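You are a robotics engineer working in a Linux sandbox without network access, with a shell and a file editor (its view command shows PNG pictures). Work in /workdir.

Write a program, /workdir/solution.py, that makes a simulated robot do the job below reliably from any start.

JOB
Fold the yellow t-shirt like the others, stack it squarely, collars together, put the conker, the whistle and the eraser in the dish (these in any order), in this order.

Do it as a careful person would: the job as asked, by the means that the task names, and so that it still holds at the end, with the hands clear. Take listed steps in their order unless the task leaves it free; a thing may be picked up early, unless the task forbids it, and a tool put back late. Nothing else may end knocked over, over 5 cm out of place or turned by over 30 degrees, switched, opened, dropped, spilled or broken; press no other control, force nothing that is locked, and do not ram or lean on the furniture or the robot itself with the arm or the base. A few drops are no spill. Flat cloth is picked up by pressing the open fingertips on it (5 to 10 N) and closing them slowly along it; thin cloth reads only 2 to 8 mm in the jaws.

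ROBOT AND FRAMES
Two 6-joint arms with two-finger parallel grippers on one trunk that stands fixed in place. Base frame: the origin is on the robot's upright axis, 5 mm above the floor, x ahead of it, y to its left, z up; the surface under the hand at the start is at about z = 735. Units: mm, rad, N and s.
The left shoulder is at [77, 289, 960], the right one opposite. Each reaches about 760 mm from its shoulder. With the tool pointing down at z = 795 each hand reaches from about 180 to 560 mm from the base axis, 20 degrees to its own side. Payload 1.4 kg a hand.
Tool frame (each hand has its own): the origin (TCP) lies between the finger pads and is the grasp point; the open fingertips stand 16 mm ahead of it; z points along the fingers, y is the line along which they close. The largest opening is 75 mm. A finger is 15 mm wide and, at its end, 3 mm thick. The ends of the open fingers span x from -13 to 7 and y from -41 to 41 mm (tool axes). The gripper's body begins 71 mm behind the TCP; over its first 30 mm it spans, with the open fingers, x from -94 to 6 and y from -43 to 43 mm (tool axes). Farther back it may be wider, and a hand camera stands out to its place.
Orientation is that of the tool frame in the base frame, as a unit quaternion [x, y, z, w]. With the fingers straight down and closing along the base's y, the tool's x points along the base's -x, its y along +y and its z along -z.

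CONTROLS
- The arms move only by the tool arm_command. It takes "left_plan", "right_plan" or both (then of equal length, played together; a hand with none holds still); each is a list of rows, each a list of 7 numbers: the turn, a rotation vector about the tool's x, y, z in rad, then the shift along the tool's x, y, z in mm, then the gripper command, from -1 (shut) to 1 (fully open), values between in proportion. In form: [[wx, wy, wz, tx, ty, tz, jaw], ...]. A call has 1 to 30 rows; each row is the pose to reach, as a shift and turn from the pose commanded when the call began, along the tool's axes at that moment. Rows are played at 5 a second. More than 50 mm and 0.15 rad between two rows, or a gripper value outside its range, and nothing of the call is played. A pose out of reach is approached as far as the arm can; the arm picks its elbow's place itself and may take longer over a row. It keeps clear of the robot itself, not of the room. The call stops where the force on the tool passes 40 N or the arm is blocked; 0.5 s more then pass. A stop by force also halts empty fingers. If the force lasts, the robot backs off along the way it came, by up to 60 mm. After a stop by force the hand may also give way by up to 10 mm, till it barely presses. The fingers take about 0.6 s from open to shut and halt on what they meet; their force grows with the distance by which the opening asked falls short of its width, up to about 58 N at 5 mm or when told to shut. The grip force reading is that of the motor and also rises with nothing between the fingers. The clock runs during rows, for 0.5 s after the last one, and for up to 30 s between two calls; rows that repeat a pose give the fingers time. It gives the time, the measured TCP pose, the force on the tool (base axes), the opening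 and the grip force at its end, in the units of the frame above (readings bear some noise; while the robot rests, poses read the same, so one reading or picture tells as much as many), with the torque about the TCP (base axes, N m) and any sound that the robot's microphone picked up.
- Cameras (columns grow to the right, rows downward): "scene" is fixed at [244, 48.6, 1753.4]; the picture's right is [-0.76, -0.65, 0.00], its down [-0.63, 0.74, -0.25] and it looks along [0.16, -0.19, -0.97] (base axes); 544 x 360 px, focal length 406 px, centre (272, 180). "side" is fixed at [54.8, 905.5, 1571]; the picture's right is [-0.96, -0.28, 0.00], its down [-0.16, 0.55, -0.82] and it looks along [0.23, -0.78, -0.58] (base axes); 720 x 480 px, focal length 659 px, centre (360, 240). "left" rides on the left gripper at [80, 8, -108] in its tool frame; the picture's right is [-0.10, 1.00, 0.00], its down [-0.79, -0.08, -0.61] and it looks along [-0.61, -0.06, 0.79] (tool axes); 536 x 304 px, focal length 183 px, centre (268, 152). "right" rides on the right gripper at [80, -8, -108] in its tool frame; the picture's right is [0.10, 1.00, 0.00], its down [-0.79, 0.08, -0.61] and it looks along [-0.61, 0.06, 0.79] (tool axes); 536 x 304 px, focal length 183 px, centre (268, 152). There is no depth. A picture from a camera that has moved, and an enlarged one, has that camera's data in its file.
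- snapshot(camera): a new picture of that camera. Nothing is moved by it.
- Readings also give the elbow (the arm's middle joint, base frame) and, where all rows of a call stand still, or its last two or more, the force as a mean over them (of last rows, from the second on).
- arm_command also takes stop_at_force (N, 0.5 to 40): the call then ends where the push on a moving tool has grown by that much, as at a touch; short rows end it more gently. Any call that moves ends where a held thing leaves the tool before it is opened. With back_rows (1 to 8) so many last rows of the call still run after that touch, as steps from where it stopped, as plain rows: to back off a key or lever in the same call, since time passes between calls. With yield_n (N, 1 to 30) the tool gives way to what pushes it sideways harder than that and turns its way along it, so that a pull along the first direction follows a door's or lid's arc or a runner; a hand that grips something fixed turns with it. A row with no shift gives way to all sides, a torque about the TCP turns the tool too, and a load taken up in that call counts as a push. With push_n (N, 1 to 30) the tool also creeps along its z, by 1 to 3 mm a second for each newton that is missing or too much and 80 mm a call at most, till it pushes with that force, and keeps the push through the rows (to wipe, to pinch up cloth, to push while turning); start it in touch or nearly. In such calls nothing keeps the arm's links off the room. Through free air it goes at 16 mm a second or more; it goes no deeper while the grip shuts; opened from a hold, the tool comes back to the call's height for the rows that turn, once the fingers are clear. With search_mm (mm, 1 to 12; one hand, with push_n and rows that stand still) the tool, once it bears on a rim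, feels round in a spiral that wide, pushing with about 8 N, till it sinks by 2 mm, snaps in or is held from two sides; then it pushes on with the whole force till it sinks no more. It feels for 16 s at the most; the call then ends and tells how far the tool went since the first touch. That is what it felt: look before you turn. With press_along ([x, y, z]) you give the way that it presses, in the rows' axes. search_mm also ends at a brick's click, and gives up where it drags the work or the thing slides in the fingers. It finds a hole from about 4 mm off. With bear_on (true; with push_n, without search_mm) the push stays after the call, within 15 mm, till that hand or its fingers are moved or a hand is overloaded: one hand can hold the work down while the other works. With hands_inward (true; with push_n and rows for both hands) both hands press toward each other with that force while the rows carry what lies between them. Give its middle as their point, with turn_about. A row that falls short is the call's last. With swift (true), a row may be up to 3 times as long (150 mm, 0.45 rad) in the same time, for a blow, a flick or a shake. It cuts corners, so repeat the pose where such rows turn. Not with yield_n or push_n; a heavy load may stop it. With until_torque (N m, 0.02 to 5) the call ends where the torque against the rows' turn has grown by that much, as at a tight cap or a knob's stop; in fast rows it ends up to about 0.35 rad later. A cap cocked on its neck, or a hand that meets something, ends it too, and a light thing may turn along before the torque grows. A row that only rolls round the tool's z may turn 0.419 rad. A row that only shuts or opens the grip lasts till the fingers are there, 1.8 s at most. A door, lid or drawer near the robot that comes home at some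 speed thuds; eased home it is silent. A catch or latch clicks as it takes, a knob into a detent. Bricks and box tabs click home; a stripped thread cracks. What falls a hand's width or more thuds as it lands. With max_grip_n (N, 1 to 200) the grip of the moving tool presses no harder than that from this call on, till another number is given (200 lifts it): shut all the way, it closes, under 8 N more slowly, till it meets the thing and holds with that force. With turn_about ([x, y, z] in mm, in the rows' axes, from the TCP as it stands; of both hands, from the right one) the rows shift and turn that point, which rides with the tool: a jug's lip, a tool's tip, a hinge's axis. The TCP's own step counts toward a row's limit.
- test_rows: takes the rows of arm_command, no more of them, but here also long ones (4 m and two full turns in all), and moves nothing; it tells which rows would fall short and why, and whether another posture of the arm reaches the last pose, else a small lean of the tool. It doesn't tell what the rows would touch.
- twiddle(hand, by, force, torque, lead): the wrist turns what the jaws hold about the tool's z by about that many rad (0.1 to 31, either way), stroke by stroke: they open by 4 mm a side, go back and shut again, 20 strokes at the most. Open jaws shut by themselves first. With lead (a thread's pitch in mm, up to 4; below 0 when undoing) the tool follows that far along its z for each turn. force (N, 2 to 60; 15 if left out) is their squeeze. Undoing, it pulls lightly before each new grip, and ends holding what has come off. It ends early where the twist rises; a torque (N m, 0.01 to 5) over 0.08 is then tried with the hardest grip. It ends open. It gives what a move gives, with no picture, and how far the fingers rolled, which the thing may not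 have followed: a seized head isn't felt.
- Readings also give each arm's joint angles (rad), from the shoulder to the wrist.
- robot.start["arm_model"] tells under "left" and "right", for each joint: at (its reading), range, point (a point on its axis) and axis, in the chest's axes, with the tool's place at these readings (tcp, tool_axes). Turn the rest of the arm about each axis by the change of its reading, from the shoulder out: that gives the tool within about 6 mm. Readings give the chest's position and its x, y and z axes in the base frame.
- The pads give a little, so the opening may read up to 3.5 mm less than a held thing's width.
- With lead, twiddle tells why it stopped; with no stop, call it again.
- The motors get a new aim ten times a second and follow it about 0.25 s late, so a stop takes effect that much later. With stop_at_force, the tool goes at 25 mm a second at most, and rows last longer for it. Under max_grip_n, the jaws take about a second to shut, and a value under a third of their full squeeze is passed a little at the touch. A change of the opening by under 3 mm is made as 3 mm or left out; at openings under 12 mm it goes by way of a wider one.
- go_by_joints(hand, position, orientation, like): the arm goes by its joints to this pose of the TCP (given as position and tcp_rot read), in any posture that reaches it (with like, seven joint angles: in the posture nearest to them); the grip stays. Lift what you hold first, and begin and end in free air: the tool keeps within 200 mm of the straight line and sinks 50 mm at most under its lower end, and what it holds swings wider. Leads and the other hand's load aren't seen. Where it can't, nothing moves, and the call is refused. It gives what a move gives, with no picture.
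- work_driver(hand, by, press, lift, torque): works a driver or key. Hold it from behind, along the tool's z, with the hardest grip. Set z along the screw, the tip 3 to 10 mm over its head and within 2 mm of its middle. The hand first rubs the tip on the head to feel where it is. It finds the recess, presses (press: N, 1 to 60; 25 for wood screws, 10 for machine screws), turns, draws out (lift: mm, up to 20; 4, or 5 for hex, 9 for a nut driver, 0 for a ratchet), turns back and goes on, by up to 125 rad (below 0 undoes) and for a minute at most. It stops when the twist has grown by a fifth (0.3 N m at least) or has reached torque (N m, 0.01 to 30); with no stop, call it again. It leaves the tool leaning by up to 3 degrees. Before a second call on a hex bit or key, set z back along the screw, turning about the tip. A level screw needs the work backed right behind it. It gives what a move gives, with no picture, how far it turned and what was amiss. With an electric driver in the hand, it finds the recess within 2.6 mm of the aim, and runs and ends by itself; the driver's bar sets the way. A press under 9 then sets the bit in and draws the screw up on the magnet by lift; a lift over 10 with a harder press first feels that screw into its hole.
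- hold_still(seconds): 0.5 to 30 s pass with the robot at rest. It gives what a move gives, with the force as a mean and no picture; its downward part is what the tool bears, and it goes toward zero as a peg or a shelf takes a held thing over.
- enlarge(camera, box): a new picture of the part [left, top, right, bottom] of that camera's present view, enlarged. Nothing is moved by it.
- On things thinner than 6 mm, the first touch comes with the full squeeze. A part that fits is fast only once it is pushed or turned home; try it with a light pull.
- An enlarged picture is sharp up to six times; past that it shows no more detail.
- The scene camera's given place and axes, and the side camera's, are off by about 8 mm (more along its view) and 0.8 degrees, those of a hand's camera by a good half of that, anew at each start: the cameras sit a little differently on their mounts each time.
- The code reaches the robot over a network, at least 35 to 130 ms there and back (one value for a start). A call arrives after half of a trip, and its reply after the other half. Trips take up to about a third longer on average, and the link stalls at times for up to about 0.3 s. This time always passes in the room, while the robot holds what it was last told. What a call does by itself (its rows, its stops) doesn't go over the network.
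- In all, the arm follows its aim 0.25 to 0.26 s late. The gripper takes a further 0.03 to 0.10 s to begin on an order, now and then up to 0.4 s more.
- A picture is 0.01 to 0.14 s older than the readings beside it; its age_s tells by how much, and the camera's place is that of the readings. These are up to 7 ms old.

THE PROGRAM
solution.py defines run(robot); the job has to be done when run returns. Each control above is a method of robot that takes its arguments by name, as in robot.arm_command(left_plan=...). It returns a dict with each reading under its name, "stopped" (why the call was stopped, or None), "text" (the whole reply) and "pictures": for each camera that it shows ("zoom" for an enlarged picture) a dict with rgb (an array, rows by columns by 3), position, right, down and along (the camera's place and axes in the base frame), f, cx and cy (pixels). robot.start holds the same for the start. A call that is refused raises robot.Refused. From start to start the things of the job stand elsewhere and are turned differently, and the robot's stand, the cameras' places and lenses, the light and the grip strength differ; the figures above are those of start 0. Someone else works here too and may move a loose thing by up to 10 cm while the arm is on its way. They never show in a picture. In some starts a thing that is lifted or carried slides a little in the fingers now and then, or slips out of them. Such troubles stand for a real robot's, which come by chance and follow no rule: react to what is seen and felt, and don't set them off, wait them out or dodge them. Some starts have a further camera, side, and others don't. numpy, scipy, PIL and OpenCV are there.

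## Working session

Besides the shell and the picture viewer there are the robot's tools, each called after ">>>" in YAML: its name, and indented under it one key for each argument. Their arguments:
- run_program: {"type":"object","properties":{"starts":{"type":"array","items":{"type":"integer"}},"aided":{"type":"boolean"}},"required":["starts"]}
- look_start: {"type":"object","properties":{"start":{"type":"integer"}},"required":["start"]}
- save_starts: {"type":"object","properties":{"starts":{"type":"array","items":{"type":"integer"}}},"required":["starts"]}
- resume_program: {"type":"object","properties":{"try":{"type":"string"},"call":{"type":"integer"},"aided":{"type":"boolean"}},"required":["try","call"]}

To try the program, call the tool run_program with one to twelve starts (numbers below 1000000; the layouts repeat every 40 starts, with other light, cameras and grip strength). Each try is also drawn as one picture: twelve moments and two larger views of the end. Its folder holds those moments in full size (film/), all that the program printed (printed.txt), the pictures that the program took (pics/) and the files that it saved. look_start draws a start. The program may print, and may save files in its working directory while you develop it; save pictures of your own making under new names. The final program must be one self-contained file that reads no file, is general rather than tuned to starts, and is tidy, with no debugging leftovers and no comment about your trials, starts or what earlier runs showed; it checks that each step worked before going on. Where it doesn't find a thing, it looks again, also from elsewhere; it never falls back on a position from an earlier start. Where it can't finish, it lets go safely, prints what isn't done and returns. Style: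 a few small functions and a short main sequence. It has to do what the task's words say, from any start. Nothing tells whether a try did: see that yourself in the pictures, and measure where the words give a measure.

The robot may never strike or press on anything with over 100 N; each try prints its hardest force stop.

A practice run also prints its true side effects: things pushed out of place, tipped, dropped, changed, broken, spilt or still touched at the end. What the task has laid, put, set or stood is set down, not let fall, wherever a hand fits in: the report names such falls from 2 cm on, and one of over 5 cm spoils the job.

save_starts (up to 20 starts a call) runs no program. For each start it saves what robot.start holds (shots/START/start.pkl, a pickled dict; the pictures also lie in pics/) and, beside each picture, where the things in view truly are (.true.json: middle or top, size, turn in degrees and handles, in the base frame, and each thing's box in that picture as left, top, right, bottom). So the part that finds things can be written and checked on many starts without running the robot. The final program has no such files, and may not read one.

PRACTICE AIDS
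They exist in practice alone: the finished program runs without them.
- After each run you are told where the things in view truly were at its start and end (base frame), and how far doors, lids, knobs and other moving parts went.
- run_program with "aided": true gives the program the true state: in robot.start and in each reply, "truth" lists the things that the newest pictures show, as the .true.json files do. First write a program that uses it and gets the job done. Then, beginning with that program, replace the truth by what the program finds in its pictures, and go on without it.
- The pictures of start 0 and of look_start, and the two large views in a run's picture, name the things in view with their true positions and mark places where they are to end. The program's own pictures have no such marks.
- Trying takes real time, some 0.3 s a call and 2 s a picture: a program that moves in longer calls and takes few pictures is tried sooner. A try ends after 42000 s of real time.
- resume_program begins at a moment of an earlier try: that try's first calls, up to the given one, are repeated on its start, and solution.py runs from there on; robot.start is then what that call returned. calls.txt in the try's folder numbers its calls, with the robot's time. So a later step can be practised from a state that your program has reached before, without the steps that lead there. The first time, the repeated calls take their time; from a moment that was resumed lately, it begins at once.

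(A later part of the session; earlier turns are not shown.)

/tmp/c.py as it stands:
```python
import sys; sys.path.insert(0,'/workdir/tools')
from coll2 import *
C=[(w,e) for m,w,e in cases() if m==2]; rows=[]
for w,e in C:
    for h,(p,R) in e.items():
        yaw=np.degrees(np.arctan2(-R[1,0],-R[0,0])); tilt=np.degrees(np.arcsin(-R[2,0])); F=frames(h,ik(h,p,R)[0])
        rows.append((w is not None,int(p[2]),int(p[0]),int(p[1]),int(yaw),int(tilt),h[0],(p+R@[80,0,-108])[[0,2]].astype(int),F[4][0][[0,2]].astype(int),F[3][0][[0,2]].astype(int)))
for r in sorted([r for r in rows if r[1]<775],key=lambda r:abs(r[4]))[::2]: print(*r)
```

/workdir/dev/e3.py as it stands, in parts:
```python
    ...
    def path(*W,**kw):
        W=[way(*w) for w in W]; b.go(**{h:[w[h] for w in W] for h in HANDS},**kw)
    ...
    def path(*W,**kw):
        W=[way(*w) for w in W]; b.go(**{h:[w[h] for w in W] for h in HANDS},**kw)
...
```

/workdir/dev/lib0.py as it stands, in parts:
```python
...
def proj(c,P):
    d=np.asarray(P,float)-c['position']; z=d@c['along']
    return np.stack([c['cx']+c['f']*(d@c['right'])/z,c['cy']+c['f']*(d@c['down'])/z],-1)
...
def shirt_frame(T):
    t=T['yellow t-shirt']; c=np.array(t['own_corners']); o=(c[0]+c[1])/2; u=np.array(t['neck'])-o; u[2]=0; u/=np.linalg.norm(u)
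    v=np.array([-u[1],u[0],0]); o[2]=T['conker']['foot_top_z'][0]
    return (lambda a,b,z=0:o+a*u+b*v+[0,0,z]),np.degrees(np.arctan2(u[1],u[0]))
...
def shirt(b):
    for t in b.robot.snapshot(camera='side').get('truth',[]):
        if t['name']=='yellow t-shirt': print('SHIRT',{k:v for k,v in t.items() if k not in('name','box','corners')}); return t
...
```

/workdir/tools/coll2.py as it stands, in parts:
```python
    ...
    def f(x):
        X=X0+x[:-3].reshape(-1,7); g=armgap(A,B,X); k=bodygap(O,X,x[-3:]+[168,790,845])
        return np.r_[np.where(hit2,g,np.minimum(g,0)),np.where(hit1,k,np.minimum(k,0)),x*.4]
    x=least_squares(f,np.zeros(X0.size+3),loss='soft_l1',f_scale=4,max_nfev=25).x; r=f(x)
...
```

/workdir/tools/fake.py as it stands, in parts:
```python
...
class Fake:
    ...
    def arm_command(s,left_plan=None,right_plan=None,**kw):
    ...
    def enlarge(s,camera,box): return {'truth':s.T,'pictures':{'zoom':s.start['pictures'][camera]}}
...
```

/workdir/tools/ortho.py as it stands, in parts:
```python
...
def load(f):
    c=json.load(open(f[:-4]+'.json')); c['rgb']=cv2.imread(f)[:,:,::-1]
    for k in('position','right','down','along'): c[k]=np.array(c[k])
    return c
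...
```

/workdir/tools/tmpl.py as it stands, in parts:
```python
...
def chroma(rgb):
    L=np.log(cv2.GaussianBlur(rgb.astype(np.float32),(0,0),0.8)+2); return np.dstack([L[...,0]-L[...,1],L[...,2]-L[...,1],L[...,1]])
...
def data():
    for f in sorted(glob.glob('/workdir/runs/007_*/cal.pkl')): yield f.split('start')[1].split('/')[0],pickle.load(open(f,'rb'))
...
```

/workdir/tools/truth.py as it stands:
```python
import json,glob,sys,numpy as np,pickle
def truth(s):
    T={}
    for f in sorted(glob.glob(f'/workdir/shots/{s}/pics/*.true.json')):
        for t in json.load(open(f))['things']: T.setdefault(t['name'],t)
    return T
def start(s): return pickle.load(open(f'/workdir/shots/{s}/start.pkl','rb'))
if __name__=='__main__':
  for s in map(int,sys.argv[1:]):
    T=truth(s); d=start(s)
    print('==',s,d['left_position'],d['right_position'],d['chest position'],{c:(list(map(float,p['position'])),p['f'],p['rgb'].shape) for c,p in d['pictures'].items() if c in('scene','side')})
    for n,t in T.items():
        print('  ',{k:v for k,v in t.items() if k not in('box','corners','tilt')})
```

```bash
cd /workdir/tools; sed -i 's/if r\[1\]<775\],key=lambda r:abs(r\[4\]))\[::2\]/if r[1]>790 and r[5]>15 and abs(r[4])>25],key=lambda r:r[1])/' /tmp/c.py; python3 /tmp/c.py; sed -i 's/np.where(hit1,k,np.minimum(k,0)),x/0*k,x/' coll2.py; python3 coll2.py
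```

```text
True 802 284 15 -41 45 l [184 821] [218 950] [ 189 1003]
True 802 271 -290 -53 32 r [195 850] [239 966] [ 223 1038]
True 829 202 9 -28 17 r [107 909] [ 196 1001] [ 197 1075]
True 838 273 -46 46 47 r [181 853] [209 983] [ 175 1034]
True 842 215 -310 68 36 r [169 882] [ 192 1002] [ 198 1076]
True 842 204 20 35 28 l [105 899] [ 171 1009] [ 175 1082]
True 845 196 -301 30 17 r [102 924] [ 189 1017] [ 169 1088]
True 847 215 -151 65 41 r [160 875] [ 183 1001] [ 146 1060]
True 856 209 271 -81 16 l [194 936] [ 208 1028] [ 202 1101]
True 856 200 124 46 16 l [126 937] [ 196 1028] [ 198 1102]
True 857 193 57 -33 19 r [100 932] [ 181 1028] [ 183 1102]
True 859 206 211 -74 16 l [177 939] [ 204 1030] [ 191 1103]
True 861 203 -50 66 21 r [158 932] [ 195 1032] [ 182 1101]
True 863 193 -252 -35 16 r [105 944] [ 189 1035] [ 178 1108]
False 878 165 -64 -31 28 l [ 61 934] [ 131 1045] [ 125 1114]
False 881 166 -110 -43 24 l [ 81 946] [ 146 1050] [ 140 1120]
False 885 167 -174 71 37 r [127 921] [ 146 1043] [ 114 1106]
True 887 185 -244 -31 27 r [ 82 945] [ 152 1055] [ 142 1128]
False 892 165 109 -42 32 l [ 72 941] [ 127 1056] [ 112 1121]
False 892 170 -82 97 29 r [187 946] [ 176 1058] [ 160 1126]
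False 894 163 13 31 39 r [ 52 928] [ 103 1051] [  97 1116]
False 895 162 62 36 46 r [ 54 913] [  90 1042] [  86 1103]
False 897 167 134 -74 40 l [133 926] [ 148 1052] [ 117 1111]
False 909 161 -8 34 48 r [ 50 921] [  82 1052] [  78 1112]
True 911 196 -267 62 49 r [133 919] [ 149 1051] [ 154 1125]
False 913 167 -64 36 20 r [ 76 987] [ 154 1084] [ 146 1154]
True 913 213 -192 45 22 r [133 982] [ 197 1083] [ 174 1152]
False 915 170 -172 96 23 r [183 982] [ 173 1085] [ 159 1157]
False 917 170 -115 94 22 r [179 987] [ 172 1088] [ 159 1158]
True 920 186 -262 98 20 r [202 992] [ 189 1091] [ 188 1165]
False 921 165 26 55 39 r [ 90 954] [ 124 1078] [ 114 1137]
False 935 165 161 32 29 l [ 60 989] [ 127 1101] [ 129 1175]
False 935 166 88 37 23 l [  73 1002] [ 146 1105] [ 149 1178]
True 943 221 -145 29 43 r [105 967] [ 149 1095] [ 120 1151]
[[  -2.4    1.    -0.9    0.   -11.4  261.1   54.9]
 [  -3.4    0.3    1.2   29.1  -32.2   59.2   67.5]
 [  59.2   -8.3   64.6  243.2   -4.6   56.1   42.5]
 [   4.3    1.9   -5.1   64.9    1.7   53.7   34.2]
 [  76.3    0.7   59.4   75.2    4.3    0.6   28.2]
 [ -43.9    0.  -185.2  -40.4    3.4 -100.7    4.3]
 [ -68.7  -42.1  -81.8  -85.2   47.4  -61.2    3.2]
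 [ -10.7  -36.2  -89.8  -12.8   57.4  -92.2    4.7]
 [ -30.    -0.   -70.     0.2   -1.9    4.2    8.4]
 [   7.8   -0.9 -114.8   85.3   -0.6 -113.9   11.8]] [168. 790. 845.]
[-13.6  -3.4   0.5   6.3  13.5] [0. 0. 0. 0. 0.] -6.792792099540854
```

```bash
cd /workdir; cat > dev/p1.py <<'E'
"""Fold the yellow t-shirt, stack it on the pile, then put the three small things in the dish.

Units are mm, N and s; headings and tilts are in degrees. A hand's place is that of its fingertips.
"""
from collections import namedtuple

import cv2
import numpy as np
from scipy.optimize import least_squares
from scipy.spatial import cKDTree
from scipy.spatial.transform import Rotation


class Trouble(Exception):
    """A step could not be done."""


# ---------------------------------------------------------------- arms

HANDS = ("left", "right")
SIDE = {"left": 1, "right": -1}
MOUNT = {hand: np.array([60.0, 300.0 * side, 960.0]) for hand, side in SIDE.items()}
UP = np.array([0.0, 0.0, 1.0])
TIP = np.array([4.0, 0.0, 16.0])  # the fingertips, from the TCP in the tool's axes
BOOM = np.array([76.0, 0.0, -124.0])  # the hand's camera, from the fingertips
OPEN = 75.0
JOINT_MIN = np.array([-2.5, -1.5, 0.42, -1.5, 0.08, -2.02])
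JOINT_MAX = np.array([2.5, 2.0, 3.0, 1.5, 3.06, 2.02])
JOINT_LAG = np.radians([0.22, 0.9, 0.58, 0.62, 0.48, 0.4])  # friction makes a joint trail by this
JOINT_STIFFNESS = np.array([80e3, 80e3, 80e3, 10e3, 10e3, 10e3])  # N mm / rad

Pose = namedtuple("Pose", "tip axes jaw press", defaults=(None, 0.0))


def unit(vector):
    return vector / np.linalg.norm(vector)


def turn(vector):
    return Rotation.from_rotvec(vector).as_matrix()


def turn_of(matrix):
    return Rotation.from_matrix(matrix).as_rotvec()


def level(heading):
    return np.array([np.cos(np.radians(heading)), np.sin(np.radians(heading)), 0.0])


def heading_of(vector):
    return np.degrees(np.arctan2(vector[1], vector[0]))


def tool_axes(heading, tilt=0.0):
    """Fingers down, leaning by tilt toward heading, and closing across it."""
    return turn(UP * np.radians(heading)) @ turn([0, -np.radians(tilt), 0]) @ np.diag([-1.0, 1.0, -1.0])


def forward(hand, joints):
    """The fingertips, the tool's axes and the Jacobian at these six joint angles."""
    side = SIDE[hand]
    links = [(0, 0, 0), (20, 0, 0), (0, 0, 264), (245, 0, 60), (74, 0, 0), (0, 0, 0)]
    hinges = np.array([(0, 0, -side), (0, 1, 0), (0, 1, 0), (0, 1, 0), (0, 0, side), (-side, 0, 0)])
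    place, frame, places, pins = MOUNT[hand], np.eye(3), [], []
    for link, hinge, angle in zip(links, hinges, joints - np.pi / 2 * np.array([0, 0, 1, 0, 1, 0])):
        place = place + frame @ link
        places.append(place)
        pins.append(frame @ hinge)
        frame = frame @ turn(hinge * angle)
    axes = frame @ [[0, 0, 1], [0, 1, 0], [-1, 0, 0]]
    tip = place + axes @ (TIP + [44, 0, 166.3])
    return tip, axes, np.vstack([np.cross(pins, tip - np.array(places)).T, np.transpose(pins)])


def inverse(hand, tip, axes):
    """The joint angles for a pose; one out of reach gives angles outside the joints' ranges."""
    wrist = tip - axes @ (TIP + [44, 0, 166.3]) - MOUNT[hand]
    out, fingers = unit(wrist * [1, 1, 0]), axes[:, 2]
    swivel = np.arcsin(np.clip(fingers @ np.cross(UP, out), -1, 1))
    pitch = (np.arctan2(fingers @ out, fingers[2]) + 1) % (2 * np.pi) - 1
    ahead, above = wrist @ out - 20 - 74 * np.sin(pitch), wrist[2] - 74 * np.cos(pitch)
    upper, fore = 264.0, 252.2
    bend = np.arccos(np.clip((ahead**2 + above**2 - upper**2 - fore**2) / (2 * upper * fore), -1, 1))
    shoulder = np.arctan2(ahead, above) - np.arctan2(fore * np.sin(bend), upper + fore * np.cos(bend))
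    elbow = bend + np.arctan2(60, 245)
    unrolled = np.cos(pitch) * out - np.sin(pitch) * UP
    roll = np.arctan2(np.cross(unrolled, axes[:, 0]) @ fingers, unrolled @ axes[:, 0])
    side = SIDE[hand]
    return np.array([-side * np.arctan2(out[1], out[0]), shoulder, elbow, pitch - shoulder - elbow,
                     np.pi / 2 + side * swivel, -side * roll])


class Arm:
    """One arm: where it is sent, and how far its joints and its camera are off their readings."""

    def __init__(self, hand, readings):
        self.hand = hand
        self.offsets = np.zeros(6)
        self.camera_error = np.zeros(6)
        self.lag = np.zeros(6)
        self.jaw = readings[hand + "_finger_gap"]
        self.press = 0.0
        self.read(readings)
        self.joints = self.measured
        self.command = (self.tcp, self.tcp_axes)

    def read(self, readings):
        self.measured = np.delete(readings[self.hand + "_joint angles"], 2)
        self.tcp = np.array(readings[self.hand + "_position"], float)
        self.tcp_axes = Rotation.from_quat(readings[self.hand + "_tcp_rot"]).as_matrix()
        self.gap = readings[self.hand + "_finger_gap"]

    @property
    def goal(self):
        return Pose(*forward(self.hand, self.joints + self.offsets)[:2], self.jaw, self.press)

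    @property
    def tip(self):
        return forward(self.hand, self.measured + self.offsets)[0]

    def bearing(self, point):
        return heading_of(point - MOUNT[self.hand])

    def solve(self, tip, axes):
        return inverse(self.hand, tip, axes) - self.offsets

    def reaches(self, tip, axes, spare=0.05):
        joints = self.solve(tip, axes)
        return bool(np.all(joints > JOINT_MIN + spare) and np.all(joints < JOINT_MAX - spare))

    def leaned(self, tip, axes, jaw=None):
        """The pose with the tool leaned out or in just as far as the reach demands."""
        for angle in sorted(range(-60, 92, 2), key=abs):
            leaning = turn(level(self.bearing(tip) - 90) * np.radians(angle)) @ axes
            if self.reaches(tip, leaning, 0.08):
                return Pose(tip, leaning, jaw)
        raise Trouble(f"the {self.hand} hand cannot reach {np.round(tip)}")

    def straight(self, start, end, count):
        """Steps (six joints, jaw, press) along a straight line."""
        twist, steps = turn_of(end.axes @ start.axes.T), []
        for part in np.arange(1, count + 1) / count:
            tip, jaw, press = (start[k] + part * (end[k] - start[k]) for k in (0, 2, 3))
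            axes = turn(part * twist) @ start.axes
            if not self.reaches(tip, axes, 0.0):
                axes = self.leaned(tip, axes).axes
            steps.append(np.r_[self.solve(tip, axes), jaw, press])
        return steps

    def commands(self, steps):
        """For each step the TCP pose to command, which makes up for friction and adds the press."""
        joints, lag, commands = self.joints, self.lag, []
        for step in steps:
            lag = np.clip(lag + np.clip((step[:6] - joints) / 0.006, -1, 1), -1, 1)
            joints = step[:6]
            give = -forward(self.hand, joints)[2][2] * step[7] / JOINT_STIFFNESS
            aim = np.clip(joints + lag * JOINT_LAG + give, JOINT_MIN, JOINT_MAX)
            tip, axes, _ = forward(self.hand, aim)
            commands.append((tip - axes @ TIP, axes, lag, step))
        return commands

    def rows(self, commands):
        origin, frame = self.command
        return [np.r_[turn_of(frame.T @ axes), frame.T @ (tcp - origin),
                      np.clip(2 * step[6] / OPEN - 1, -1, 1)].tolist() for tcp, axes, _, step in commands]

    def sent(self, command):
        *self.command, self.lag, step = command
        self.joints, self.jaw, self.press = step[:6], step[6], step[7]


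class Body:
    """Both arms, moved together."""

    def __init__(self, robot):
        self.robot = robot
        self.arms = {hand: Arm(hand, robot.start) for hand in HANDS}
        self.left, self.right = self.arms.values()

    def read(self, readings):
        for arm in self.arms.values():
            arm.read(readings)

    def glide(self, speed=120.0, **paths):
        """Move each named hand straight through its poses (one, or a list), in step with the other."""
        paths = {hand: path if isinstance(path, list) else [path] for hand, path in paths.items()}
        last = {hand: self.arms[hand].goal for hand in paths}
        steps = {hand: [] for hand in paths}
        for poses in zip(*paths.values()):
            ends = {hand: pose if pose.jaw is not None else pose._replace(jaw=last[hand].jaw)
                    for hand, pose in zip(paths, poses)}
            seconds = max(max(np.linalg.norm(end.tip - last[hand].tip) / speed,
                              np.linalg.norm(turn_of(end.axes @ last[hand].axes.T)) / 0.6)
                          for hand, end in ends.items())
            for hand, end in ends.items():
                steps[hand] += self.arms[hand].straight(last[hand], end, int(5 * seconds) + 1)
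            last = ends
        self.play(steps)

    def swing(self, **poses):
        """Move each named hand to a pose by its joints, through free air."""
        spans = {}
        for hand, pose in poses.items():
            arm = self.arms[hand]
            jaw = arm.jaw if pose.jaw is None else pose.jaw
            spans[hand] = np.r_[arm.joints, arm.jaw, 0], np.r_[arm.solve(pose.tip, pose.axes), jaw, 0]
        count = max(int(np.abs(end - start)[:6].max() / 0.1) + 1 for start, end in spans.values())
        self.play({hand: np.linspace(*span, count + 1)[1:] for hand, span in spans.items()})

    def play(self, steps):
        """Play joint steps, halving any that is too long for one row."""
        arms = [self.arms[hand] for hand in steps]
        steps = [[np.r_[arm.joints, arm.jaw, arm.press], *steps[arm.hand]] for arm in arms]
        for _ in range(8):
            commands = [arm.commands(own[1:]) for arm, own in zip(arms, steps)]
            too_long = {k for arm, own in zip(arms, commands) for k, (a, b) in enumerate(zip([arm.command] + own, own))
                        if np.linalg.norm(b[0] - a[0]) > 48 or np.linalg.norm(turn_of(b[1] @ a[1].T)) > 0.14}
            if not too_long:
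                break
            for k in sorted(too_long, reverse=True):
                for own in steps:
                    own.insert(k + 1, (own[k] + own[k + 1]) / 2)
        for first in range(0, len(commands[0]), 30):
            self.send(arms, [own[first:first + 30] for own in commands])

    def send(self, arms, commands):
        reply = self.robot.arm_command(**{arm.hand + "_plan": arm.rows(own) for arm, own in zip(arms, commands)})
        self.read(reply)
        for arm, own in zip(arms, commands):
            arm.sent(own[-1])
        fault = reply["stopped"] or next((reply[key] for key in reply if "out of reach" in key), None)
        if fault:
            for arm in arms:
                self.regain(arm)
            raise Trouble(f"a move ended early: {fault}")

    def regain(self, arm):
        """After a move that ended early, give the arm a known command again, just above where it is."""
        tcp, axes = arm.tcp + 5 * UP, arm.tcp_axes
        try:
            self.read(self.robot.go_by_joints(hand=arm.hand, position=tcp.tolist(),
                                              orientation=Rotation.from_matrix(axes).as_quat().tolist(),
                                              like=np.insert(arm.measured, 2, 0).tolist()))
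        except self.robot.Refused:
            tcp = arm.tcp
        arm.command, arm.joints, arm.press = (tcp, axes), inverse(arm.hand, tcp + axes @ TIP, axes), 0.0
E
cat > /tmp/w.py <<'E'
import sys; sys.path[:0]=['/workdir/tools','/workdir/dev']
from truth import *
from p1 import *
np.set_printoptions(precision=1,suppress=True,linewidth=200)
for s in range(20):
    d=start(s); o=[]
    for h in HANDS:
        a=Arm(h,d); t,R,J=forward(h,a.measured); o+=[a.tcp,np.abs(t-R@TIP-a.tcp).max().round(1),np.abs(inverse(h,t,R)-a.measured).max().round(4)]
    print(s,*o,d['chest position'],[ (c,p['position'].astype(int)) for c,p in d['pictures'].items() if c=='scene'])
E
python3 /tmp/w.py
```

```text
0 [320.1 107.7 947.9] 0.1 0.0002 [ 296.9 -143.6 1007.6] 0.2 0.0002 [-0.0, -0.1, 960.0] [('scene', array([ 244,   48, 1753]))]
1 [309.2 135.7 981.1] 0.2 0.0002 [ 359.  -163.1  946.5] 0.1 0.0002 [0.1, -0.0, 959.7] [('scene', array([ 288,  222, 1726]))]
2 [309.2 121.4 987.3] 0.2 0.0002 [ 269.4 -458.3  986.6] 0.1 0.0002 [-0.1, 0.0, 960.1] [('scene', array([ 217,   -7, 1751]))]
3 [342.6 202.  957.4] 0.4 0.0002 [ 311.8 -117.3  957.8] 0.3 0.0002 [-0.0, -0.0, 960.1] [('scene', array([ 300,  261, 1696]))]
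4 [317.4 236.7 974.6] 0.2 0.0002 [273.3 -30.7 953. ] 0.3 0.0002 [-0.1, -0.0, 960.0] [('scene', array([ 880,   66, 2055]))]
5 [309.7 125.5 955. ] 0.3 0.0002 [ 255.1 -470.7 1002.8] 0.3 0.0002 [0.2, -0.1, 960.0] [('scene', array([ 328, -175, 1761]))]
6 [ 300.1  400.5 1001. ] 0.6 0.0002 [274.4  19.1 949.7] 0.2 0.0003 [-0.2, 0.1, 960.1] [('scene', array([ 138,  -12, 2110]))]
7 [324.2  77.8 949.3] 0.2 0.0002 [ 347.7 -188.5  947.9] 0.3 0.0002 [0.0, 0.0, 960.0] [('scene', array([ 161, -221, 2096]))]
8 [ 274.2  190.6 1017. ] 0.4 0.0002 [ 282.4 -431.   960. ] 0.2 0.0002 [-0.2, 0.1, 959.9] [('scene', array([ 324, -164, 1761]))]
9 [ 302.2  149.  1005.4] 0.1 0.0002 [ 362.  -156.5  947. ] 0.3 0.0002 [0.1, -0.1, 960.0] [('scene', array([ 100,  212, 1709]))]
10 [367.1 144.2 943.3] 0.5 0.0002 [ 355.7 -236.5  943.5] 0.2 0.0002 [-0.2, -0.1, 960.0] [('scene', array([ 109,  213, 2035]))]
11 [389.2 273.6 948.2] 0.2 0.0002 [ 271.8  -64.3 1006.8] 0.1 0.0002 [-0.1, -0.1, 959.9] [('scene', array([ 656,  105, 1749]))]
12 [352.6 186.1 952.6] 0.3 0.0002 [ 352.7 -176.2  952.4] 0.2 0.0002 [-0.1, 0.2, 960.0] [('scene', array([ 410,  204, 1742]))]
13 [ 256.    90.9 1011.7] 0.5 0.0002 [ 315.4 -113.2  949.8] 0.3 0.0002 [-0.1, -0.2, 960.0] [('scene', array([ 225,   84, 2085]))]
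14 [326.9  80.8 945.3] 0.4 0.0002 [ 336.  -207.8  944.8] 0.2 0.0002 [-0.2, -0.0, 960.1] [('scene', array([  35,  264, 2004]))]
15 [320.3 234.6 954.4] 0.2 0.0002 [269.5 -37.1 954.7] 0.5 0.0002 [0.0, 0.1, 959.9] [('scene', array([ 336,  151, 1782]))]
16 [313.6 110.2 960.8] 0.6 0.0002 [ 353.  -175.4  960. ] 0.1 0.0002 [0.1, 0.1, 960.2] [('scene', array([ 305,  -14, 1781]))]
17 [375.6 188.6 961.5] 0.2 0.0002 [ 304.7 -134.1  989.7] 0.2 0.0002 [-0.2, -0.1, 959.8] [('scene', array([ 794, -255, 2055]))]
18 [359.9 166.9 949.1] 0.3 0.0002 [ 319.5 -109.3  949.1] 0.3 0.0002 [-0.0, 0.0, 959.8] [('scene', array([ 877,  160, 1606]))]
19 [293.1 268.3 954.3] 0.4 0.0002 [270.   -7.1 955.1] 0.4 0.0003 [-0.1, 0.1, 960.0] [('scene', array([ 222, -571, 1887]))]
```

```bash
cd /workdir/tools; cat > /tmp/c.py <<'E'
import sys; sys.path.insert(0,'/workdir/tools')
from cal1 import *
from truth import *
np.set_printoptions(precision=3)
def st(c,P):
    C=chroma(np.ascontiguousarray(c['rgb'])); H,W=C.shape[:2]
    def samp(L):
        X=np.array([P(*p) for p in L]); uv=proj(c,X).astype(int); ok=(uv>=0).all(1)&(uv<[W,H]).all(1)&((X-c['position'])@c['along']>20); return C[uv[ok,1],uv[ok,0]]
    Y=samp([(a,b) for a in range(30,400,8) for b in range(-130,130,8)]); Y=Y[(Y[:,1]<-.25)&(Y[:,0]<.3)]
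    if len(Y)<100: return
    y=np.median(Y,0); T=samp([(a,b) for a in range(30,230,4) for b in [*range(-330,-200,4),*range(200,300,4)]]); T=T[(T[:,0]-y[0]<-.14)&(T[:,1]-y[1]>.3)]
    if len(T)<100: return
    return np.r_[y,np.median(T,0),np.median(T,0)-y]
o=[]
for f in glob.glob('/workdir/shots/*'):
    s=int(f.split('/')[-1]); P,_=shirt_frame(truth(s))
    for n,c in start(s)['pictures'].items():
        r=st(c,P)
        if r is not None: o.append(r)
print(len(o)); print(np.percentile(o,[0,5,50,95,100],axis=0))
for s,d in list(data())[:4]:
    P,_=shirt_frame(d['T'])
    for h in HANDS:
        o=[st(r['pic'],P) for r in d['rec'] if r['h']==h and r['tag']=='air']; o=np.array([v for v in o if v is not None]); print(s,h,len(o),np.ptp(o,axis=0))
E
python3 /tmp/c.py
```

```text
160
[[ 0.02  -0.552  4.77  -0.182 -0.021  4.487 -0.242  0.378 -0.341]
 [ 0.053 -0.504  5.016 -0.15   0.005  4.755 -0.226  0.415 -0.297]
 [ 0.103 -0.447  5.154 -0.102  0.046  4.905 -0.202  0.49  -0.245]
 [ 0.149 -0.356  5.3   -0.052  0.097  5.064 -0.186  0.532 -0.206]
 [ 0.171 -0.323  5.471 -0.017  0.113  5.235 -0.143  0.558 -0.167]]
0 left 9 [0.002 0.017 0.152 0.04  0.017 0.267 0.041 0.025 0.212]
0 right 11 [0.01  0.084 0.144 0.03  0.014 0.217 0.03  0.087 0.198]
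10 left 8 [0.008 0.066 0.084 0.037 0.018 0.057 0.031 0.061 0.134]
10 right 10 [0.009 0.085 0.156 0.011 0.005 0.151 0.017 0.087 0.076]
11 left 9 [0.007 0.031 0.172 0.026 0.012 0.159 0.02  0.029 0.124]
11 right 10 [0.009 0.086 0.147 0.014 0.007 0.146 0.021 0.092 0.083]
13 left 8 [0.015 0.062 0.176 0.046 0.026 0.413 0.035 0.057 0.342]
13 right 10 [0.01  0.092 0.11  0.014 0.009 0.122 0.022 0.099 0.106]
```

```bash
cd /workdir; cat > dev/p2.py <<'E'


# ---------------------------------------------------------------- pictures

class Frame(namedtuple("Frame", "origin heading")):
    """A level frame: along its heading, to the left of it, and up."""

    def at(self, along, left, up=0.0):
        return self.world([along, left, up])

    def world(self, points):
        return self.origin + points @ turn(UP * np.radians(self.heading)).T

    def local(self, points):
        return (points - self.origin) @ turn(UP * np.radians(self.heading))


# Tests on log(red / green), log(blue / green) and log(green), each taken against the table top's.
COLOURS = {
    "table": lambda r, b, v: (abs(r) < 0.055) & (abs(b) < 0.06),
    "yellow": lambda r, b, v: (abs(r - 0.21) < 0.13) & (b < -0.33),
    "print": lambda r, b, v: (r > 0.5) & (b < -0.12),
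    "green": lambda r, b, v: (r < -0.03) & (r > -0.3) & (b < -0.15),
    "dish": lambda r, b, v: (r < -0.2) & (abs(b + 0.03) < 0.09),
    "warm": lambda r, b, v: (r > 0.27) & (b > -0.3),
}


def grown(mask, by):
    return cv2.dilate(mask.astype(np.uint8), np.ones((2 * by + 1, 2 * by + 1), np.uint8)) > 0


def shrunk(mask, by):
    return ~grown(~mask, by)


def log_colour(rgb):
    red, green, blue = np.log(cv2.GaussianBlur(np.float32(rgb), (0, 0), 0.8) + 2).transpose(2, 0, 1)
    return np.dstack([red - green, blue - green, green])


def table_colour(rgb):
    """The table top's colour in this camera, told from the greys by its distance to the shirt's yellow."""
    colour = log_colour(rgb).reshape(-1, 3)
    r, b, _ = colour.T
    yellow = (b < -0.29) & (abs(r - 0.1) < 0.12)
    expected = np.median(r[yellow]) - 0.2 if yellow.sum() > 300 else -0.1
    table = (abs(r - expected) < 0.06) & (abs(b - 0.05) < 0.1)
    return np.median(colour[table], axis=0) if table.sum() > 300 else np.array([-0.1, 0.05, 4.9])


class Picture(namedtuple("Picture", "camera joints rgb colour position axes focal centre")):
    """A picture and its camera; the columns of axes are the picture's right, down and depth."""

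    def mask(self, name):
        return COLOURS[name](*self.colour.transpose(2, 0, 1))

    def moved(self, error):
        return self._replace(position=self.position + self.axes @ error[:3], axes=self.axes @ turn(error[3:]))

    def project(self, points):
        seen = (points - self.position) @ self.axes
        return self.centre + self.focal * seen[..., :2] / np.maximum(seen[..., 2:], 1e-3)

    def sample(self, image, points):
        """The image's values at a grid of points; zero where they are out of view."""
        pixels = np.float32(np.clip(self.project(points) - 0.5, -9, 9999))
        return cv2.remap(np.float32(image), pixels, None, cv2.INTER_LINEAR)

    def border(self, inner, outer):
        """Pixels, to a fraction, where the colour is halfway between two neighbouring regions."""
        image = cv2.GaussianBlur(np.float32(self.rgb), (0, 0), 0.7)
        masks = [shrunk(self.mask(name), 1) for name in (inner, outer)]
        one, other = (cv2.GaussianBlur(image * mask[..., None], (0, 0), 2)
                      / (cv2.GaussianBlur(np.float32(mask), (0, 0), 2)[..., None] + 1e-9) for mask in masks)
        side = ((image - (one + other) / 2) * (one - other)).sum(-1)
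        near = (grown(masks[0], 5) & grown(masks[1], 5))[:-1, :-1]
        here, found = side[:-1, :-1], []
        for beside, step in ((side[:-1, 1:], (1, 0)), (side[1:, :-1], (0, 1))):
            crossing = near & (here * beside < 0)
            part = here[crossing] / (here - beside)[crossing]
            found.append(np.argwhere(crossing)[:, ::-1] + 0.5 + np.outer(part, step))
        return np.vstack(found)


class Eyes:
    """Takes pictures, and corrects their cameras' places by what has been learnt of their errors."""

    def __init__(self, body):
        self.body = body
        self.errors = {camera: np.zeros(6) for camera in ("scene", *HANDS)}
        self.table = {}

    def take(self, camera, box=None):
        robot, arm = self.body.robot, self.body.arms.get(camera)
        data = (robot.enlarge(camera=camera, box=box)["pictures"]["zoom"] if box
                else robot.snapshot(camera=camera)["pictures"][camera])
        if camera not in self.table:
            self.table[camera] = table_colour(data["rgb"])
        axes = Rotation.from_matrix(np.transpose([data["right"], data["down"], data["along"]])).as_matrix()
        return Picture(camera, arm and arm.measured, data["rgb"], log_colour(data["rgb"]) - self.table[camera],
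                       np.array(data["position"], float), axes, data["f"], np.array([data["cx"], data["cy"]]))

    def corrected(self, picture):
        if picture.camera in HANDS:
            read_tip, read_axes, _ = forward(picture.camera, picture.joints)
            tip, axes, _ = forward(picture.camera, picture.joints + self.body.arms[picture.camera].offsets)
            twist = axes @ read_axes.T
            picture = picture._replace(position=tip + twist @ (picture.position - read_tip), axes=twist @ picture.axes)
        return picture.moved(self.errors[picture.camera])

    def look(self, camera, box=None):
        return self.corrected(self.take(camera, box))


class Chart:
    """A level grid round a frame's origin, on which pictures are laid out as seen from above."""

    def __init__(self, frame, reach_along, reach_left, step):
        self.frame, self.step, self.corner = frame, step, -np.array([reach_along, reach_left])
        along, left = np.meshgrid(np.arange(-reach_along, reach_along, step), np.arange(-reach_left, reach_left, step))
        self.points = frame.world(np.dstack([along, left, np.zeros_like(along)]))

    def share(self, picture, name):
        return picture.sample(picture.mask(name), self.points)

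    def places(self, cells):
        """The base-frame points of cells given as (column, row)."""
        flat = self.corner + np.reshape(cells, (-1, 2)) * self.step
        return self.frame.world(np.c_[flat, np.zeros(len(flat))])


# ---------------------------------------------------------------- the spread shirt as a gauge

def mirrored(half):
    return np.vstack([half, np.array(half)[::-1] * [1, -1]])


def dotted(outline, height):
    corners = np.c_[outline, np.full(len(outline), height)]
    return np.vstack([np.linspace(a, b, int(np.linalg.norm(b - a)) + 1, endpoint=False)
                      for a, b in zip(corners, np.roll(corners, -1, axis=0))])


# The shirt's pattern from the middle of its hem: toward the collar, and to the left.
SHIRT = mirrored([(0, 166.5), (264, 167), (247.5, 204), (337, 260), (347, 254), (400, 163), (409, 143),
                  (440, 65), (453, 54), (443, 45), (438, 30), (436, 10)])
APPLE = mirrored([(289 + 44.7 * np.sin(a), 18 + 27 * np.cos(a)) for a in np.radians(range(-130, 131, 10))])
SHIRT_LINES = {("yellow", "table"): dotted(SHIRT, 2.5), ("print", "yellow"): dotted(APPLE, 3.5)}
FINGER_ENDS = np.array([[1.5, -38.8, 0], [1.5, 38.8, 0]])  # of the open hand, from the fingertips' middle
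TABLE_HEIGHT = 740.0  # roughly


def spot_shirt(pictures):
    """Roughly where the spread shirt lies, or None."""
    chart = Chart(Frame(np.array([550.0, 200.0, TABLE_HEIGHT]), 0.0), 600, 750, 5.0)
    evidence = np.clip(sum(chart.share(p, "yellow") - chart.share(p, "table") for p in pictures), -1, 1)
    matches = []
    for heading in range(-40, 41, 2):
        hem = Frame(-225 * level(heading), heading)
        inside = cv2.fillPoly(np.zeros((140, 140), np.float32), [np.int32(hem.world(dotted(SHIRT, 0))[:, :2] / 5 + 70.5)], 1)
        _, score, _, cell = cv2.minMaxLoc(cv2.matchTemplate(evidence, 2 * inside - grown(inside, 6), cv2.TM_CCORR))
        matches.append((score / inside.sum(), heading, chart.places(np.add(cell, 70))[0] + hem.origin))
    score, heading, origin = max(matches, key=lambda match: match[0])
    return Frame(origin, heading) if score > 0.35 else None


def register(picture, shirt):
    """Where the camera must be for the shirt's lines to fall on those seen: (position, axes, covariance)."""
    lines = [(picture.border(*colours), shirt.world(dots)) for colours, dots in SHIRT_LINES.items()]
    error, prior = np.zeros(6), np.diag(np.repeat([30.0, 0.1], 3) ** -2)
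    for scale in (20, 20, 12, 8, 5, 3, 2, 1, 1, 1):
        camera, normal, gradient = picture.moved(error), prior.copy(), prior @ error
        for seen, dots in lines:
            pixels = camera.project(dots)
            distance, nearest = cKDTree(pixels).query(seen)
            seen, nearest = seen[distance < 4 * scale + 4], nearest[distance < 4 * scale + 4]
            across = (pixels[nearest] - pixels[nearest - 1])[:, ::-1] * [1, -1]
            across /= np.linalg.norm(across, axis=1, keepdims=True) + 1e-9
            miss, *nudged = (((picture.moved(error + nudge).project(dots[nearest]) - seen) * across).sum(1)
                             for nudge in np.vstack([np.zeros(6), 1e-4 * np.eye(6)]))
            slopes, weights = (np.array(nudged) - miss) / 1e-4, 0.1 / (scale**2 + miss**2)
            normal += (slopes * weights) @ slopes.T
            gradient += slopes @ (weights * miss)
        error -= np.linalg.solve(normal, gradient)
    camera = picture.moved(error)
    return shirt.local(camera.position), turn(-UP * np.radians(shirt.heading)) @ camera.axes, np.linalg.inv(normal)


def finger_ends(picture):
    tip, axes, _ = forward(picture.camera, picture.joints)
    return tip + FINGER_ENDS @ axes.T


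def see_finger_ends(pictures):
    """The pixels of the open fingers' ends: the tops of what is dark in all of one hand's pictures."""
    light, found = np.max([picture.rgb[..., 1] for picture in pictures], axis=0), []
    for column, row in np.int32(pictures[0].project(finger_ends(pictures[0]))):
        patch = cv2.resize(light[row - 22:row + 28, column - 22:column + 22], None, fx=4, fy=4)
        dark = np.uint8(patch < 0.6 * np.percentile(patch, 3) + 0.4 * np.median(patch))
        _, labels, sizes, _ = cv2.connectedComponentsWithStats(dark)
        rows, columns = np.nonzero(labels == 1 + np.argmax(sizes[1:, 4]))
        found.append([column - 22 + (columns[rows < rows.min() + 6].mean() + 0.5) / 4, row - 22 + rows.min() / 4])
    return np.array(found)


def adjust(eyes, shirt, views):
    """Fit the shirt's place, the joints' offsets and the cameras' errors to the registered views."""
    arms = eyes.body.arms
    play = np.diag(np.repeat([1.5, 0.004], 3) ** 2)
    whiteners = [np.linalg.inv(np.linalg.cholesky(spread + play * (p.camera in HANDS))) for p, _, _, spread in views]
    own = [[view[0] for view in views if view[0].camera == hand] for hand in HANDS]
    fingers = [(pictures[-1], see_finger_ends(pictures)) for pictures in own if len(pictures) > 3]
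    usual = {hand: forward(hand, inverse(hand, MOUNT[hand] + [320, 0, -100], tool_axes(0)))[2] for hand in HANDS}

    def adopt(values):
        eyes.errors = dict(zip(("scene", *HANDS), values[4:22].reshape(3, 6)))
        arms["left"].offsets, arms["right"].offsets = values[22:].reshape(2, 6)
        return Frame(values[:3], np.degrees(values[3]))

    def misfit(values):
        place = adopt(values)
        parts = [[(place.origin[2] - TABLE_HEIGHT) / 12]]
        parts += [error / np.repeat([8, 0.014], 3) * (1 + (camera in HANDS)) for camera, error in eyes.errors.items()]
        parts += [usual[hand] @ arm.offsets / np.repeat([5, 0.05], 3) for hand, arm in arms.items()]
        parts += [(p.moved(eyes.errors[p.camera]).project(finger_ends(p)) - seen).ravel() for p, seen in fingers]
        for (picture, position, axes, _), whitener in zip(views, whiteners):
            camera = eyes.corrected(picture)
            parts.append(whitener @ np.r_[(place.world(position) - camera.position) @ camera.axes,
                                          turn_of(camera.axes.T @ turn(UP * values[3]) @ axes)])
        return np.concatenate(parts)

    guess = np.concatenate([shirt.origin, [np.radians(shirt.heading)], *eyes.errors.values(),
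                            *(arm.offsets for arm in arms.values())])
    return adopt(least_squares(misfit, guess, x_scale="jac", loss="soft_l1", f_scale=2.0, max_nfev=8).x)
E
sed -i '/self.camera_error = np.zeros(6)/d' dev/p1.py
cat > tools/tcal.py <<'E'
import sys,time,pickle,glob; sys.path[:0]=['/workdir/tools','/workdir/dev']
import lib0
exec(open('/workdir/dev/p1.py').read()+open('/workdir/dev/p2.py').read())
class R:
    def snapshot(s,camera): return {'pictures':{camera:s.pic}}
FE=[]
for f in sorted(glob.glob('/workdir/runs/007_*/cal.pkl')):
    d=pickle.load(open(f,'rb')); r=R(); r.start=d['start']; body=Body(r); eyes=Eyes(body); P,yaw=lib0.shirt_frame(d['T']); t0=time.time()
    r.pic=d['wide']['scene']['pictures']['scene']; p=eyes.take('scene'); sh=spot_shirt([p]); print(f[-16:],'coarse',sh.origin-P(0,0),round(sh.heading-yaw,1),end=' ')
    views=[(p,*register(p,sh))]; A=[x for x in d['rec'] if x['tag']=='air']
    def get(x): body.read(x['r']); r.pic=x['pic']; return eyes.take(x['h'])
    for k in(0,1,2,5,6,8,13,14,18,20,22): p=get(A[k]); views.append((p,*register(p,sh)))
    sh=adjust(eyes,sh,views); print('fine',sh.origin-P(0,0),round(sh.heading-yaw,1),'%.1fs'%(time.time()-t0))
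    for h in HANDS:
        ps=[v[0] for v in views if v[0].camera==h]; FE.append((see_finger_ends(ps)-ps[0].project(finger_ends(ps[0]))).ravel())
        zs=[]
        for x in d['rec']:
            if x['h']==h and x['tag']=='touch-18': body.read(x['r']); zs.append(body.arms[h].tip[2]-sh.origin[2])
        E=[]
        for k in((3,7,9) if h=='left' else(15,17,19)):
            p=eyes.corrected(get(A[k])); pos,ax,C=register(p,sh); E.append(np.r_[sh.world(pos)-p.position,np.degrees(turn_of(turn(UP*np.radians(sh.heading))@ax@p.axes.T))])
        print('   ',h[0],np.degrees(body.arms[h].offsets),eyes.errors[h][:3],'touch',np.array(zs),'heldout',np.median(np.abs(E),0))
print(np.mean(FE,0),np.std(FE,0))
E
python3 tools/tcal.py
```

```text
7_start0/cal.pkl coarse [22.9  3.1  5. ] 0.2 fine [19.3  3.2  4.8] 0.3 1.1s
    l [ 0.  -0.1 -1.4 -0.3  2.1 -1.9] [-1.8  3.8  3.9] touch [-0.9  4.2] heldout [12.3  5.5  5.9  0.1  0.6  0.3]
    r [-0.5 -0.3 -0.7 -2.2 -0.5  4.4] [-0.3 -0.1  5.2] touch [ 0.3 -0.2] heldout [1.9 4.6 1.7 0.1 0.1 0.7]
_start10/cal.pkl coarse [ 0.1 -1.1  9. ] 1.7 fine [ 2.  -2.2  0.8] -0.6 1.2s
    l [ 0.9 -1.   1.4 -2.1  1.1 -1.9] [-1.7  1.1  0.5] touch [0.8 0.3] heldout [0.8 1.3 0.6 0.4 0.1 0.2]
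    r [-0.7  1.  -1.9  3.1  0.9  0.1] [0.9 0.8 2. ] touch [1.8 1.8] heldout [2.4 3.5 1.4 0.5 0.1 0.1]
_start11/cal.pkl coarse [-22.9   7.6   4. ] -0.8 fine [-18.4   7.   -0.3] -0.5 1.0s
    l [ 0.2  0.2  1.   1.6  1.1 -1.1] [-2.4  3.5 -9.5] touch [-2.8 -1.9] heldout [0.4 2.  0.6 0.4 0.3 0.2]
    r [0.1 0.2 0.4 4.6 1.1 0. ] [ 1.2  1.3 -0.5] touch [4.5 1.9] heldout [3.1 3.  1.3 0.5 0.4 0.6]
_start13/cal.pkl coarse [  2.7 -22.    4. ] -0.5 fine [ 2.4 -9.   0.4] -0.8 1.2s
    l [ 1.3 -0.3 -0.4 -0.5  0.6  0.9] [-3.8 -1.4 -0.9] touch [2.7 2.3] heldout [0.3 2.4 0.4 0.4 0.2 0.3]
    r [-1.3  0.4  0.9  2.1  2.  -2.5] [-0.2  0.7 -4.1] touch [-1.6 -1.8] heldout [6.4 1.3 0.9 0.6 0.2 0.8]
_start18/cal.pkl coarse [-7.9  4.6  4. ] -0.4 fine [-6.4  4.2  1.8] -0.5 1.1s
    l [ 0.1 -0.2  0.1  0.2  0.5 -1.3] [ 0.5  0.5 -7.7] touch [-1.4 -1. ] heldout [3.4 2.6 0.4 0.6 0.2 0.2]
    r [ 0.2  0.4  0.5  3.1  0.3 -1.5] [ 1.1 -3.5 -5.1] touch [-0.4 -1.7] heldout [11.6  1.1  0.4  0.7  0.   0.6]
7_start3/cal.pkl coarse [-14.4   1.9  -4. ] 1.2 fine [-12.7   1.2  -2.3] 1.0 1.1s
    l [ 0.1  0.3  0.7  0.8  0.8 -0.9] [-1.8  1.   0.8] touch [-2.3  0.6] heldout [1.2 1.3 1.5 0.1 0.6 0.2]
    r [ 0.8  0.2  0.1 -0.2  0.1 -3.3] [-0.  -6.2  7.7] touch [1.9 0.6] heldout [2.7 1.6 2.  0.4 0.4 0.2]
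7_start7/cal.pkl coarse [-15.3 -24.5   5. ] 0.7 fine [-6.  -1.5  0.6] -0.1 1.1s
    l [ 1.  -0.2  0.4  0.4  2.  -0.4] [-1.9  2.7  5.5] touch [-1.2 -0.6] heldout [0.9 0.6 1.5 0.2 0.2 0.4]
    r [-0.1 -0.3  0.3  1.8  1.   1. ] [1.9 1.2 1.2] touch [1.3 2.3] heldout [2.  1.8 1.4 0.3 0.1 0.2]
7_start9/cal.pkl coarse [16.5  1.7  7. ] 0.5 fine [10.7  1.4  4.7] 0.5 1.3s
    l [ 0.1 -0.4 -0.9 -0.5  0.8 -2.2] [-0.9 -1.  -1.5] touch [0.9 3.3] heldout [2.1 2.5 4.  0.5 0.4 0.4]
    r [-1.   0.5  0.1  0.6  0.2  2.4] [0.7 6.5 4.7] touch [-3.1 -1.7] heldout [12.7  1.7  1.9  0.7  1.   0.9]
[-0.2 -0.2  1.9 -0.1] [3.9 4.3 3.7 4.3]
```

```bash
cd /workdir; python3 - <<'E'
s=open('dev/p2.py').read()
s=s.replace('''    return adopt(least_squares(misfit, guess, x_scale="jac", loss="soft_l1", f_scale=2.0, max_nfev=8).x)''','''    for tolerance in (30, 5, 3, 3):
        miss, slopes = linearised(misfit, guess)
        weighted = slopes / (1 + (miss / tolerance) ** 2)
        guess = guess - np.linalg.solve(weighted @ slopes.T, weighted @ miss)
    return adopt(guess)''')
s=s.replace('''            miss, *nudged = (((picture.moved(error + nudge).project(dots[nearest]) - seen) * across).sum(1)
                             for nudge in np.vstack([np.zeros(6), 1e-4 * np.eye(6)]))
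            slopes, weights = (np.array(nudged) - miss) / 1e-4, 0.1 / (scale**2 + miss**2)
            normal += (slopes * weights) @ slopes.T
            gradient += slopes @ (weights * miss)
''','''            miss, slopes = linearised(lambda e: ((picture.moved(e).project(dots[nearest]) - seen) * across).sum(1), error)
            weighted = slopes * 0.1 / (scale**2 + miss**2)
            normal += weighted @ slopes.T
            gradient += weighted @ miss
''')
s=s.replace('''def register(''','''def linearised(function, values):
    result = function(values)
    return result, np.array([function(values + nudge) - result for nudge in 1e-4 * np.eye(len(values))]) / 1e-4


def register(''')
open('dev/p2.py','w').write(s)
E
sed -i '/least_squares/d' dev/p1.py; python3 tools/tcal.py
```

```text
7_start0/cal.pkl coarse [22.9  3.1  5. ] 0.2 fine [1.4 7.5 1.9] 0.7 1.3s
    l [ 0.3  0.2 -1.   0.6  3.7 -2.5] [-2.4  2.3 -0.7] touch [0.1 2. ] heldout [0.4 0.3 1.3 0.2 0.2 0.3]
    r [ 0.9 -1.7  1.8 -3.4 -1.   6.2] [-1.3 -1.2  6.8] touch [4.5 4.2] heldout [1.3 1.2 0.9 0.4 0.3 0.2]
_start10/cal.pkl coarse [ 0.1 -1.1  9. ] 1.7 fine [1.4 1.2 0. ] -0.5 1.2s
    l [ 0.6 -1.6  2.8 -3.   1.1 -2.2] [-1.6  1.3  0.8] touch [1.2 1. ] heldout [0.3 1.5 0.7 0.4 0.1 0.2]
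    r [-0.5  2.2 -4.   4.3  0.8  0.3] [1.2 0.3 1.8] touch [0.6 0.6] heldout [1.4 4.  1.4 0.5 0.2 0.1]
_start11/cal.pkl coarse [-22.9   7.6   4. ] -0.8 fine [-10.2   4.9  -1.7] 0.1 1.2s
    l [ 0.3  0.4 -0.2  2.3  2.2 -1.2] [-4.   3.7 -1.9] touch [1.6 1.8] heldout [0.8 1.5 0.7 0.5 0.1 0.2]
    r [-0.5  3.9 -6.2  7.5  1.3 -1.1] [ 2.2  0.8 -1.6] touch [ 1.8 -0.7] heldout [1.5 7.6 1.1 0.8 0.4 0.4]
_start13/cal.pkl coarse [  2.7 -22.    4. ] -0.5 fine [ 1.7 -1.2 -1.3] -0.7 1.2s
    l [ 0.9 -0.9  1.4 -1.9  1.4  0.9] [-1.4 -0.6 -1.9] touch [2.1 2.3] heldout [0.7 0.2 0.7 0.1 0.3 0.3]
    r [-1.   2.9 -4.   5.1  1.6 -3.1] [ 2.2 -0.4 -1. ] touch [-1.1 -1.2] heldout [1.3 4.2 1.7 0.4 0.2 0.4]
_start18/cal.pkl coarse [-7.9  4.6  4. ] -0.4 fine [-3.2  2.5  1.7] -0.6 1.2s
    l [ 0.5 -1.   1.3 -0.7  1.2 -1.9] [ 1.4  1.3 -5.1] touch [-0.1  0.5] heldout [0.7 0.6 0.6 0.4 0.  0.2]
    r [-0.7  3.3 -5.3  6.8 -0.1 -3.1] [ 3.7 -5.5 -3.9] touch [-1.3 -2.7] heldout [0.8 6.1 0.4 0.8 0.2 0.6]
7_start3/cal.pkl coarse [-14.4   1.9  -4. ] 1.2 fine [-4.5  3.5 -0.2] 0.4 1.2s
    l [ 0.2  1.3 -2.2  3.1  2.  -2.7] [-4.5  2.   6.4] touch [0.2 1.3] heldout [0.6 1.7 1.8 0.5 0.1 0.2]
    r [ 1.   0.3 -0.4 -0.5  0.5 -3.4] [ 0.8 -6.4  9.2] touch [2.  0.6] heldout [0.8 1.5 0.7 0.5 0.5 0.1]
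7_start7/cal.pkl coarse [-15.3 -24.5   5. ] 0.7 fine [-3.   2.4  0.2] -0.2 1.2s
    l [ 0.6  0.2 -0.4  0.7  1.9 -1. ] [-1.8  2.8  6.2] touch [-1.  -0.3] heldout [1.  0.8 1.5 0.2 0.2 0.3]
    r [ 0.1  0.9 -1.7  2.6  1.1  1.6] [1.8 1.1 1.4] touch [0.1 1.1] heldout [1.9 2.7 0.9 0.4 0.1 0.2]
7_start9/cal.pkl coarse [16.5  1.7  7. ] 0.5 fine [0.3 7.1 1.6] -0.2 1.3s
    l [ 0.3 -1.1  0.8 -1.1  2.  -3.7] [-1.8 -3.9 -5.4] touch [3.8 4.8] heldout [0.9 0.7 0.6 0.3 0.1 0.2]
    r [-1.1  1.6 -2.2  3.2 -0.8  3.7] [ 3.6  4.1 10.1] touch [-1.   0.1] heldout [1.9 5.  3.1 0.4 0.  0.5]
[-0.2 -0.2  1.9 -0.1] [3.9 4.3 3.7 4.3]
```

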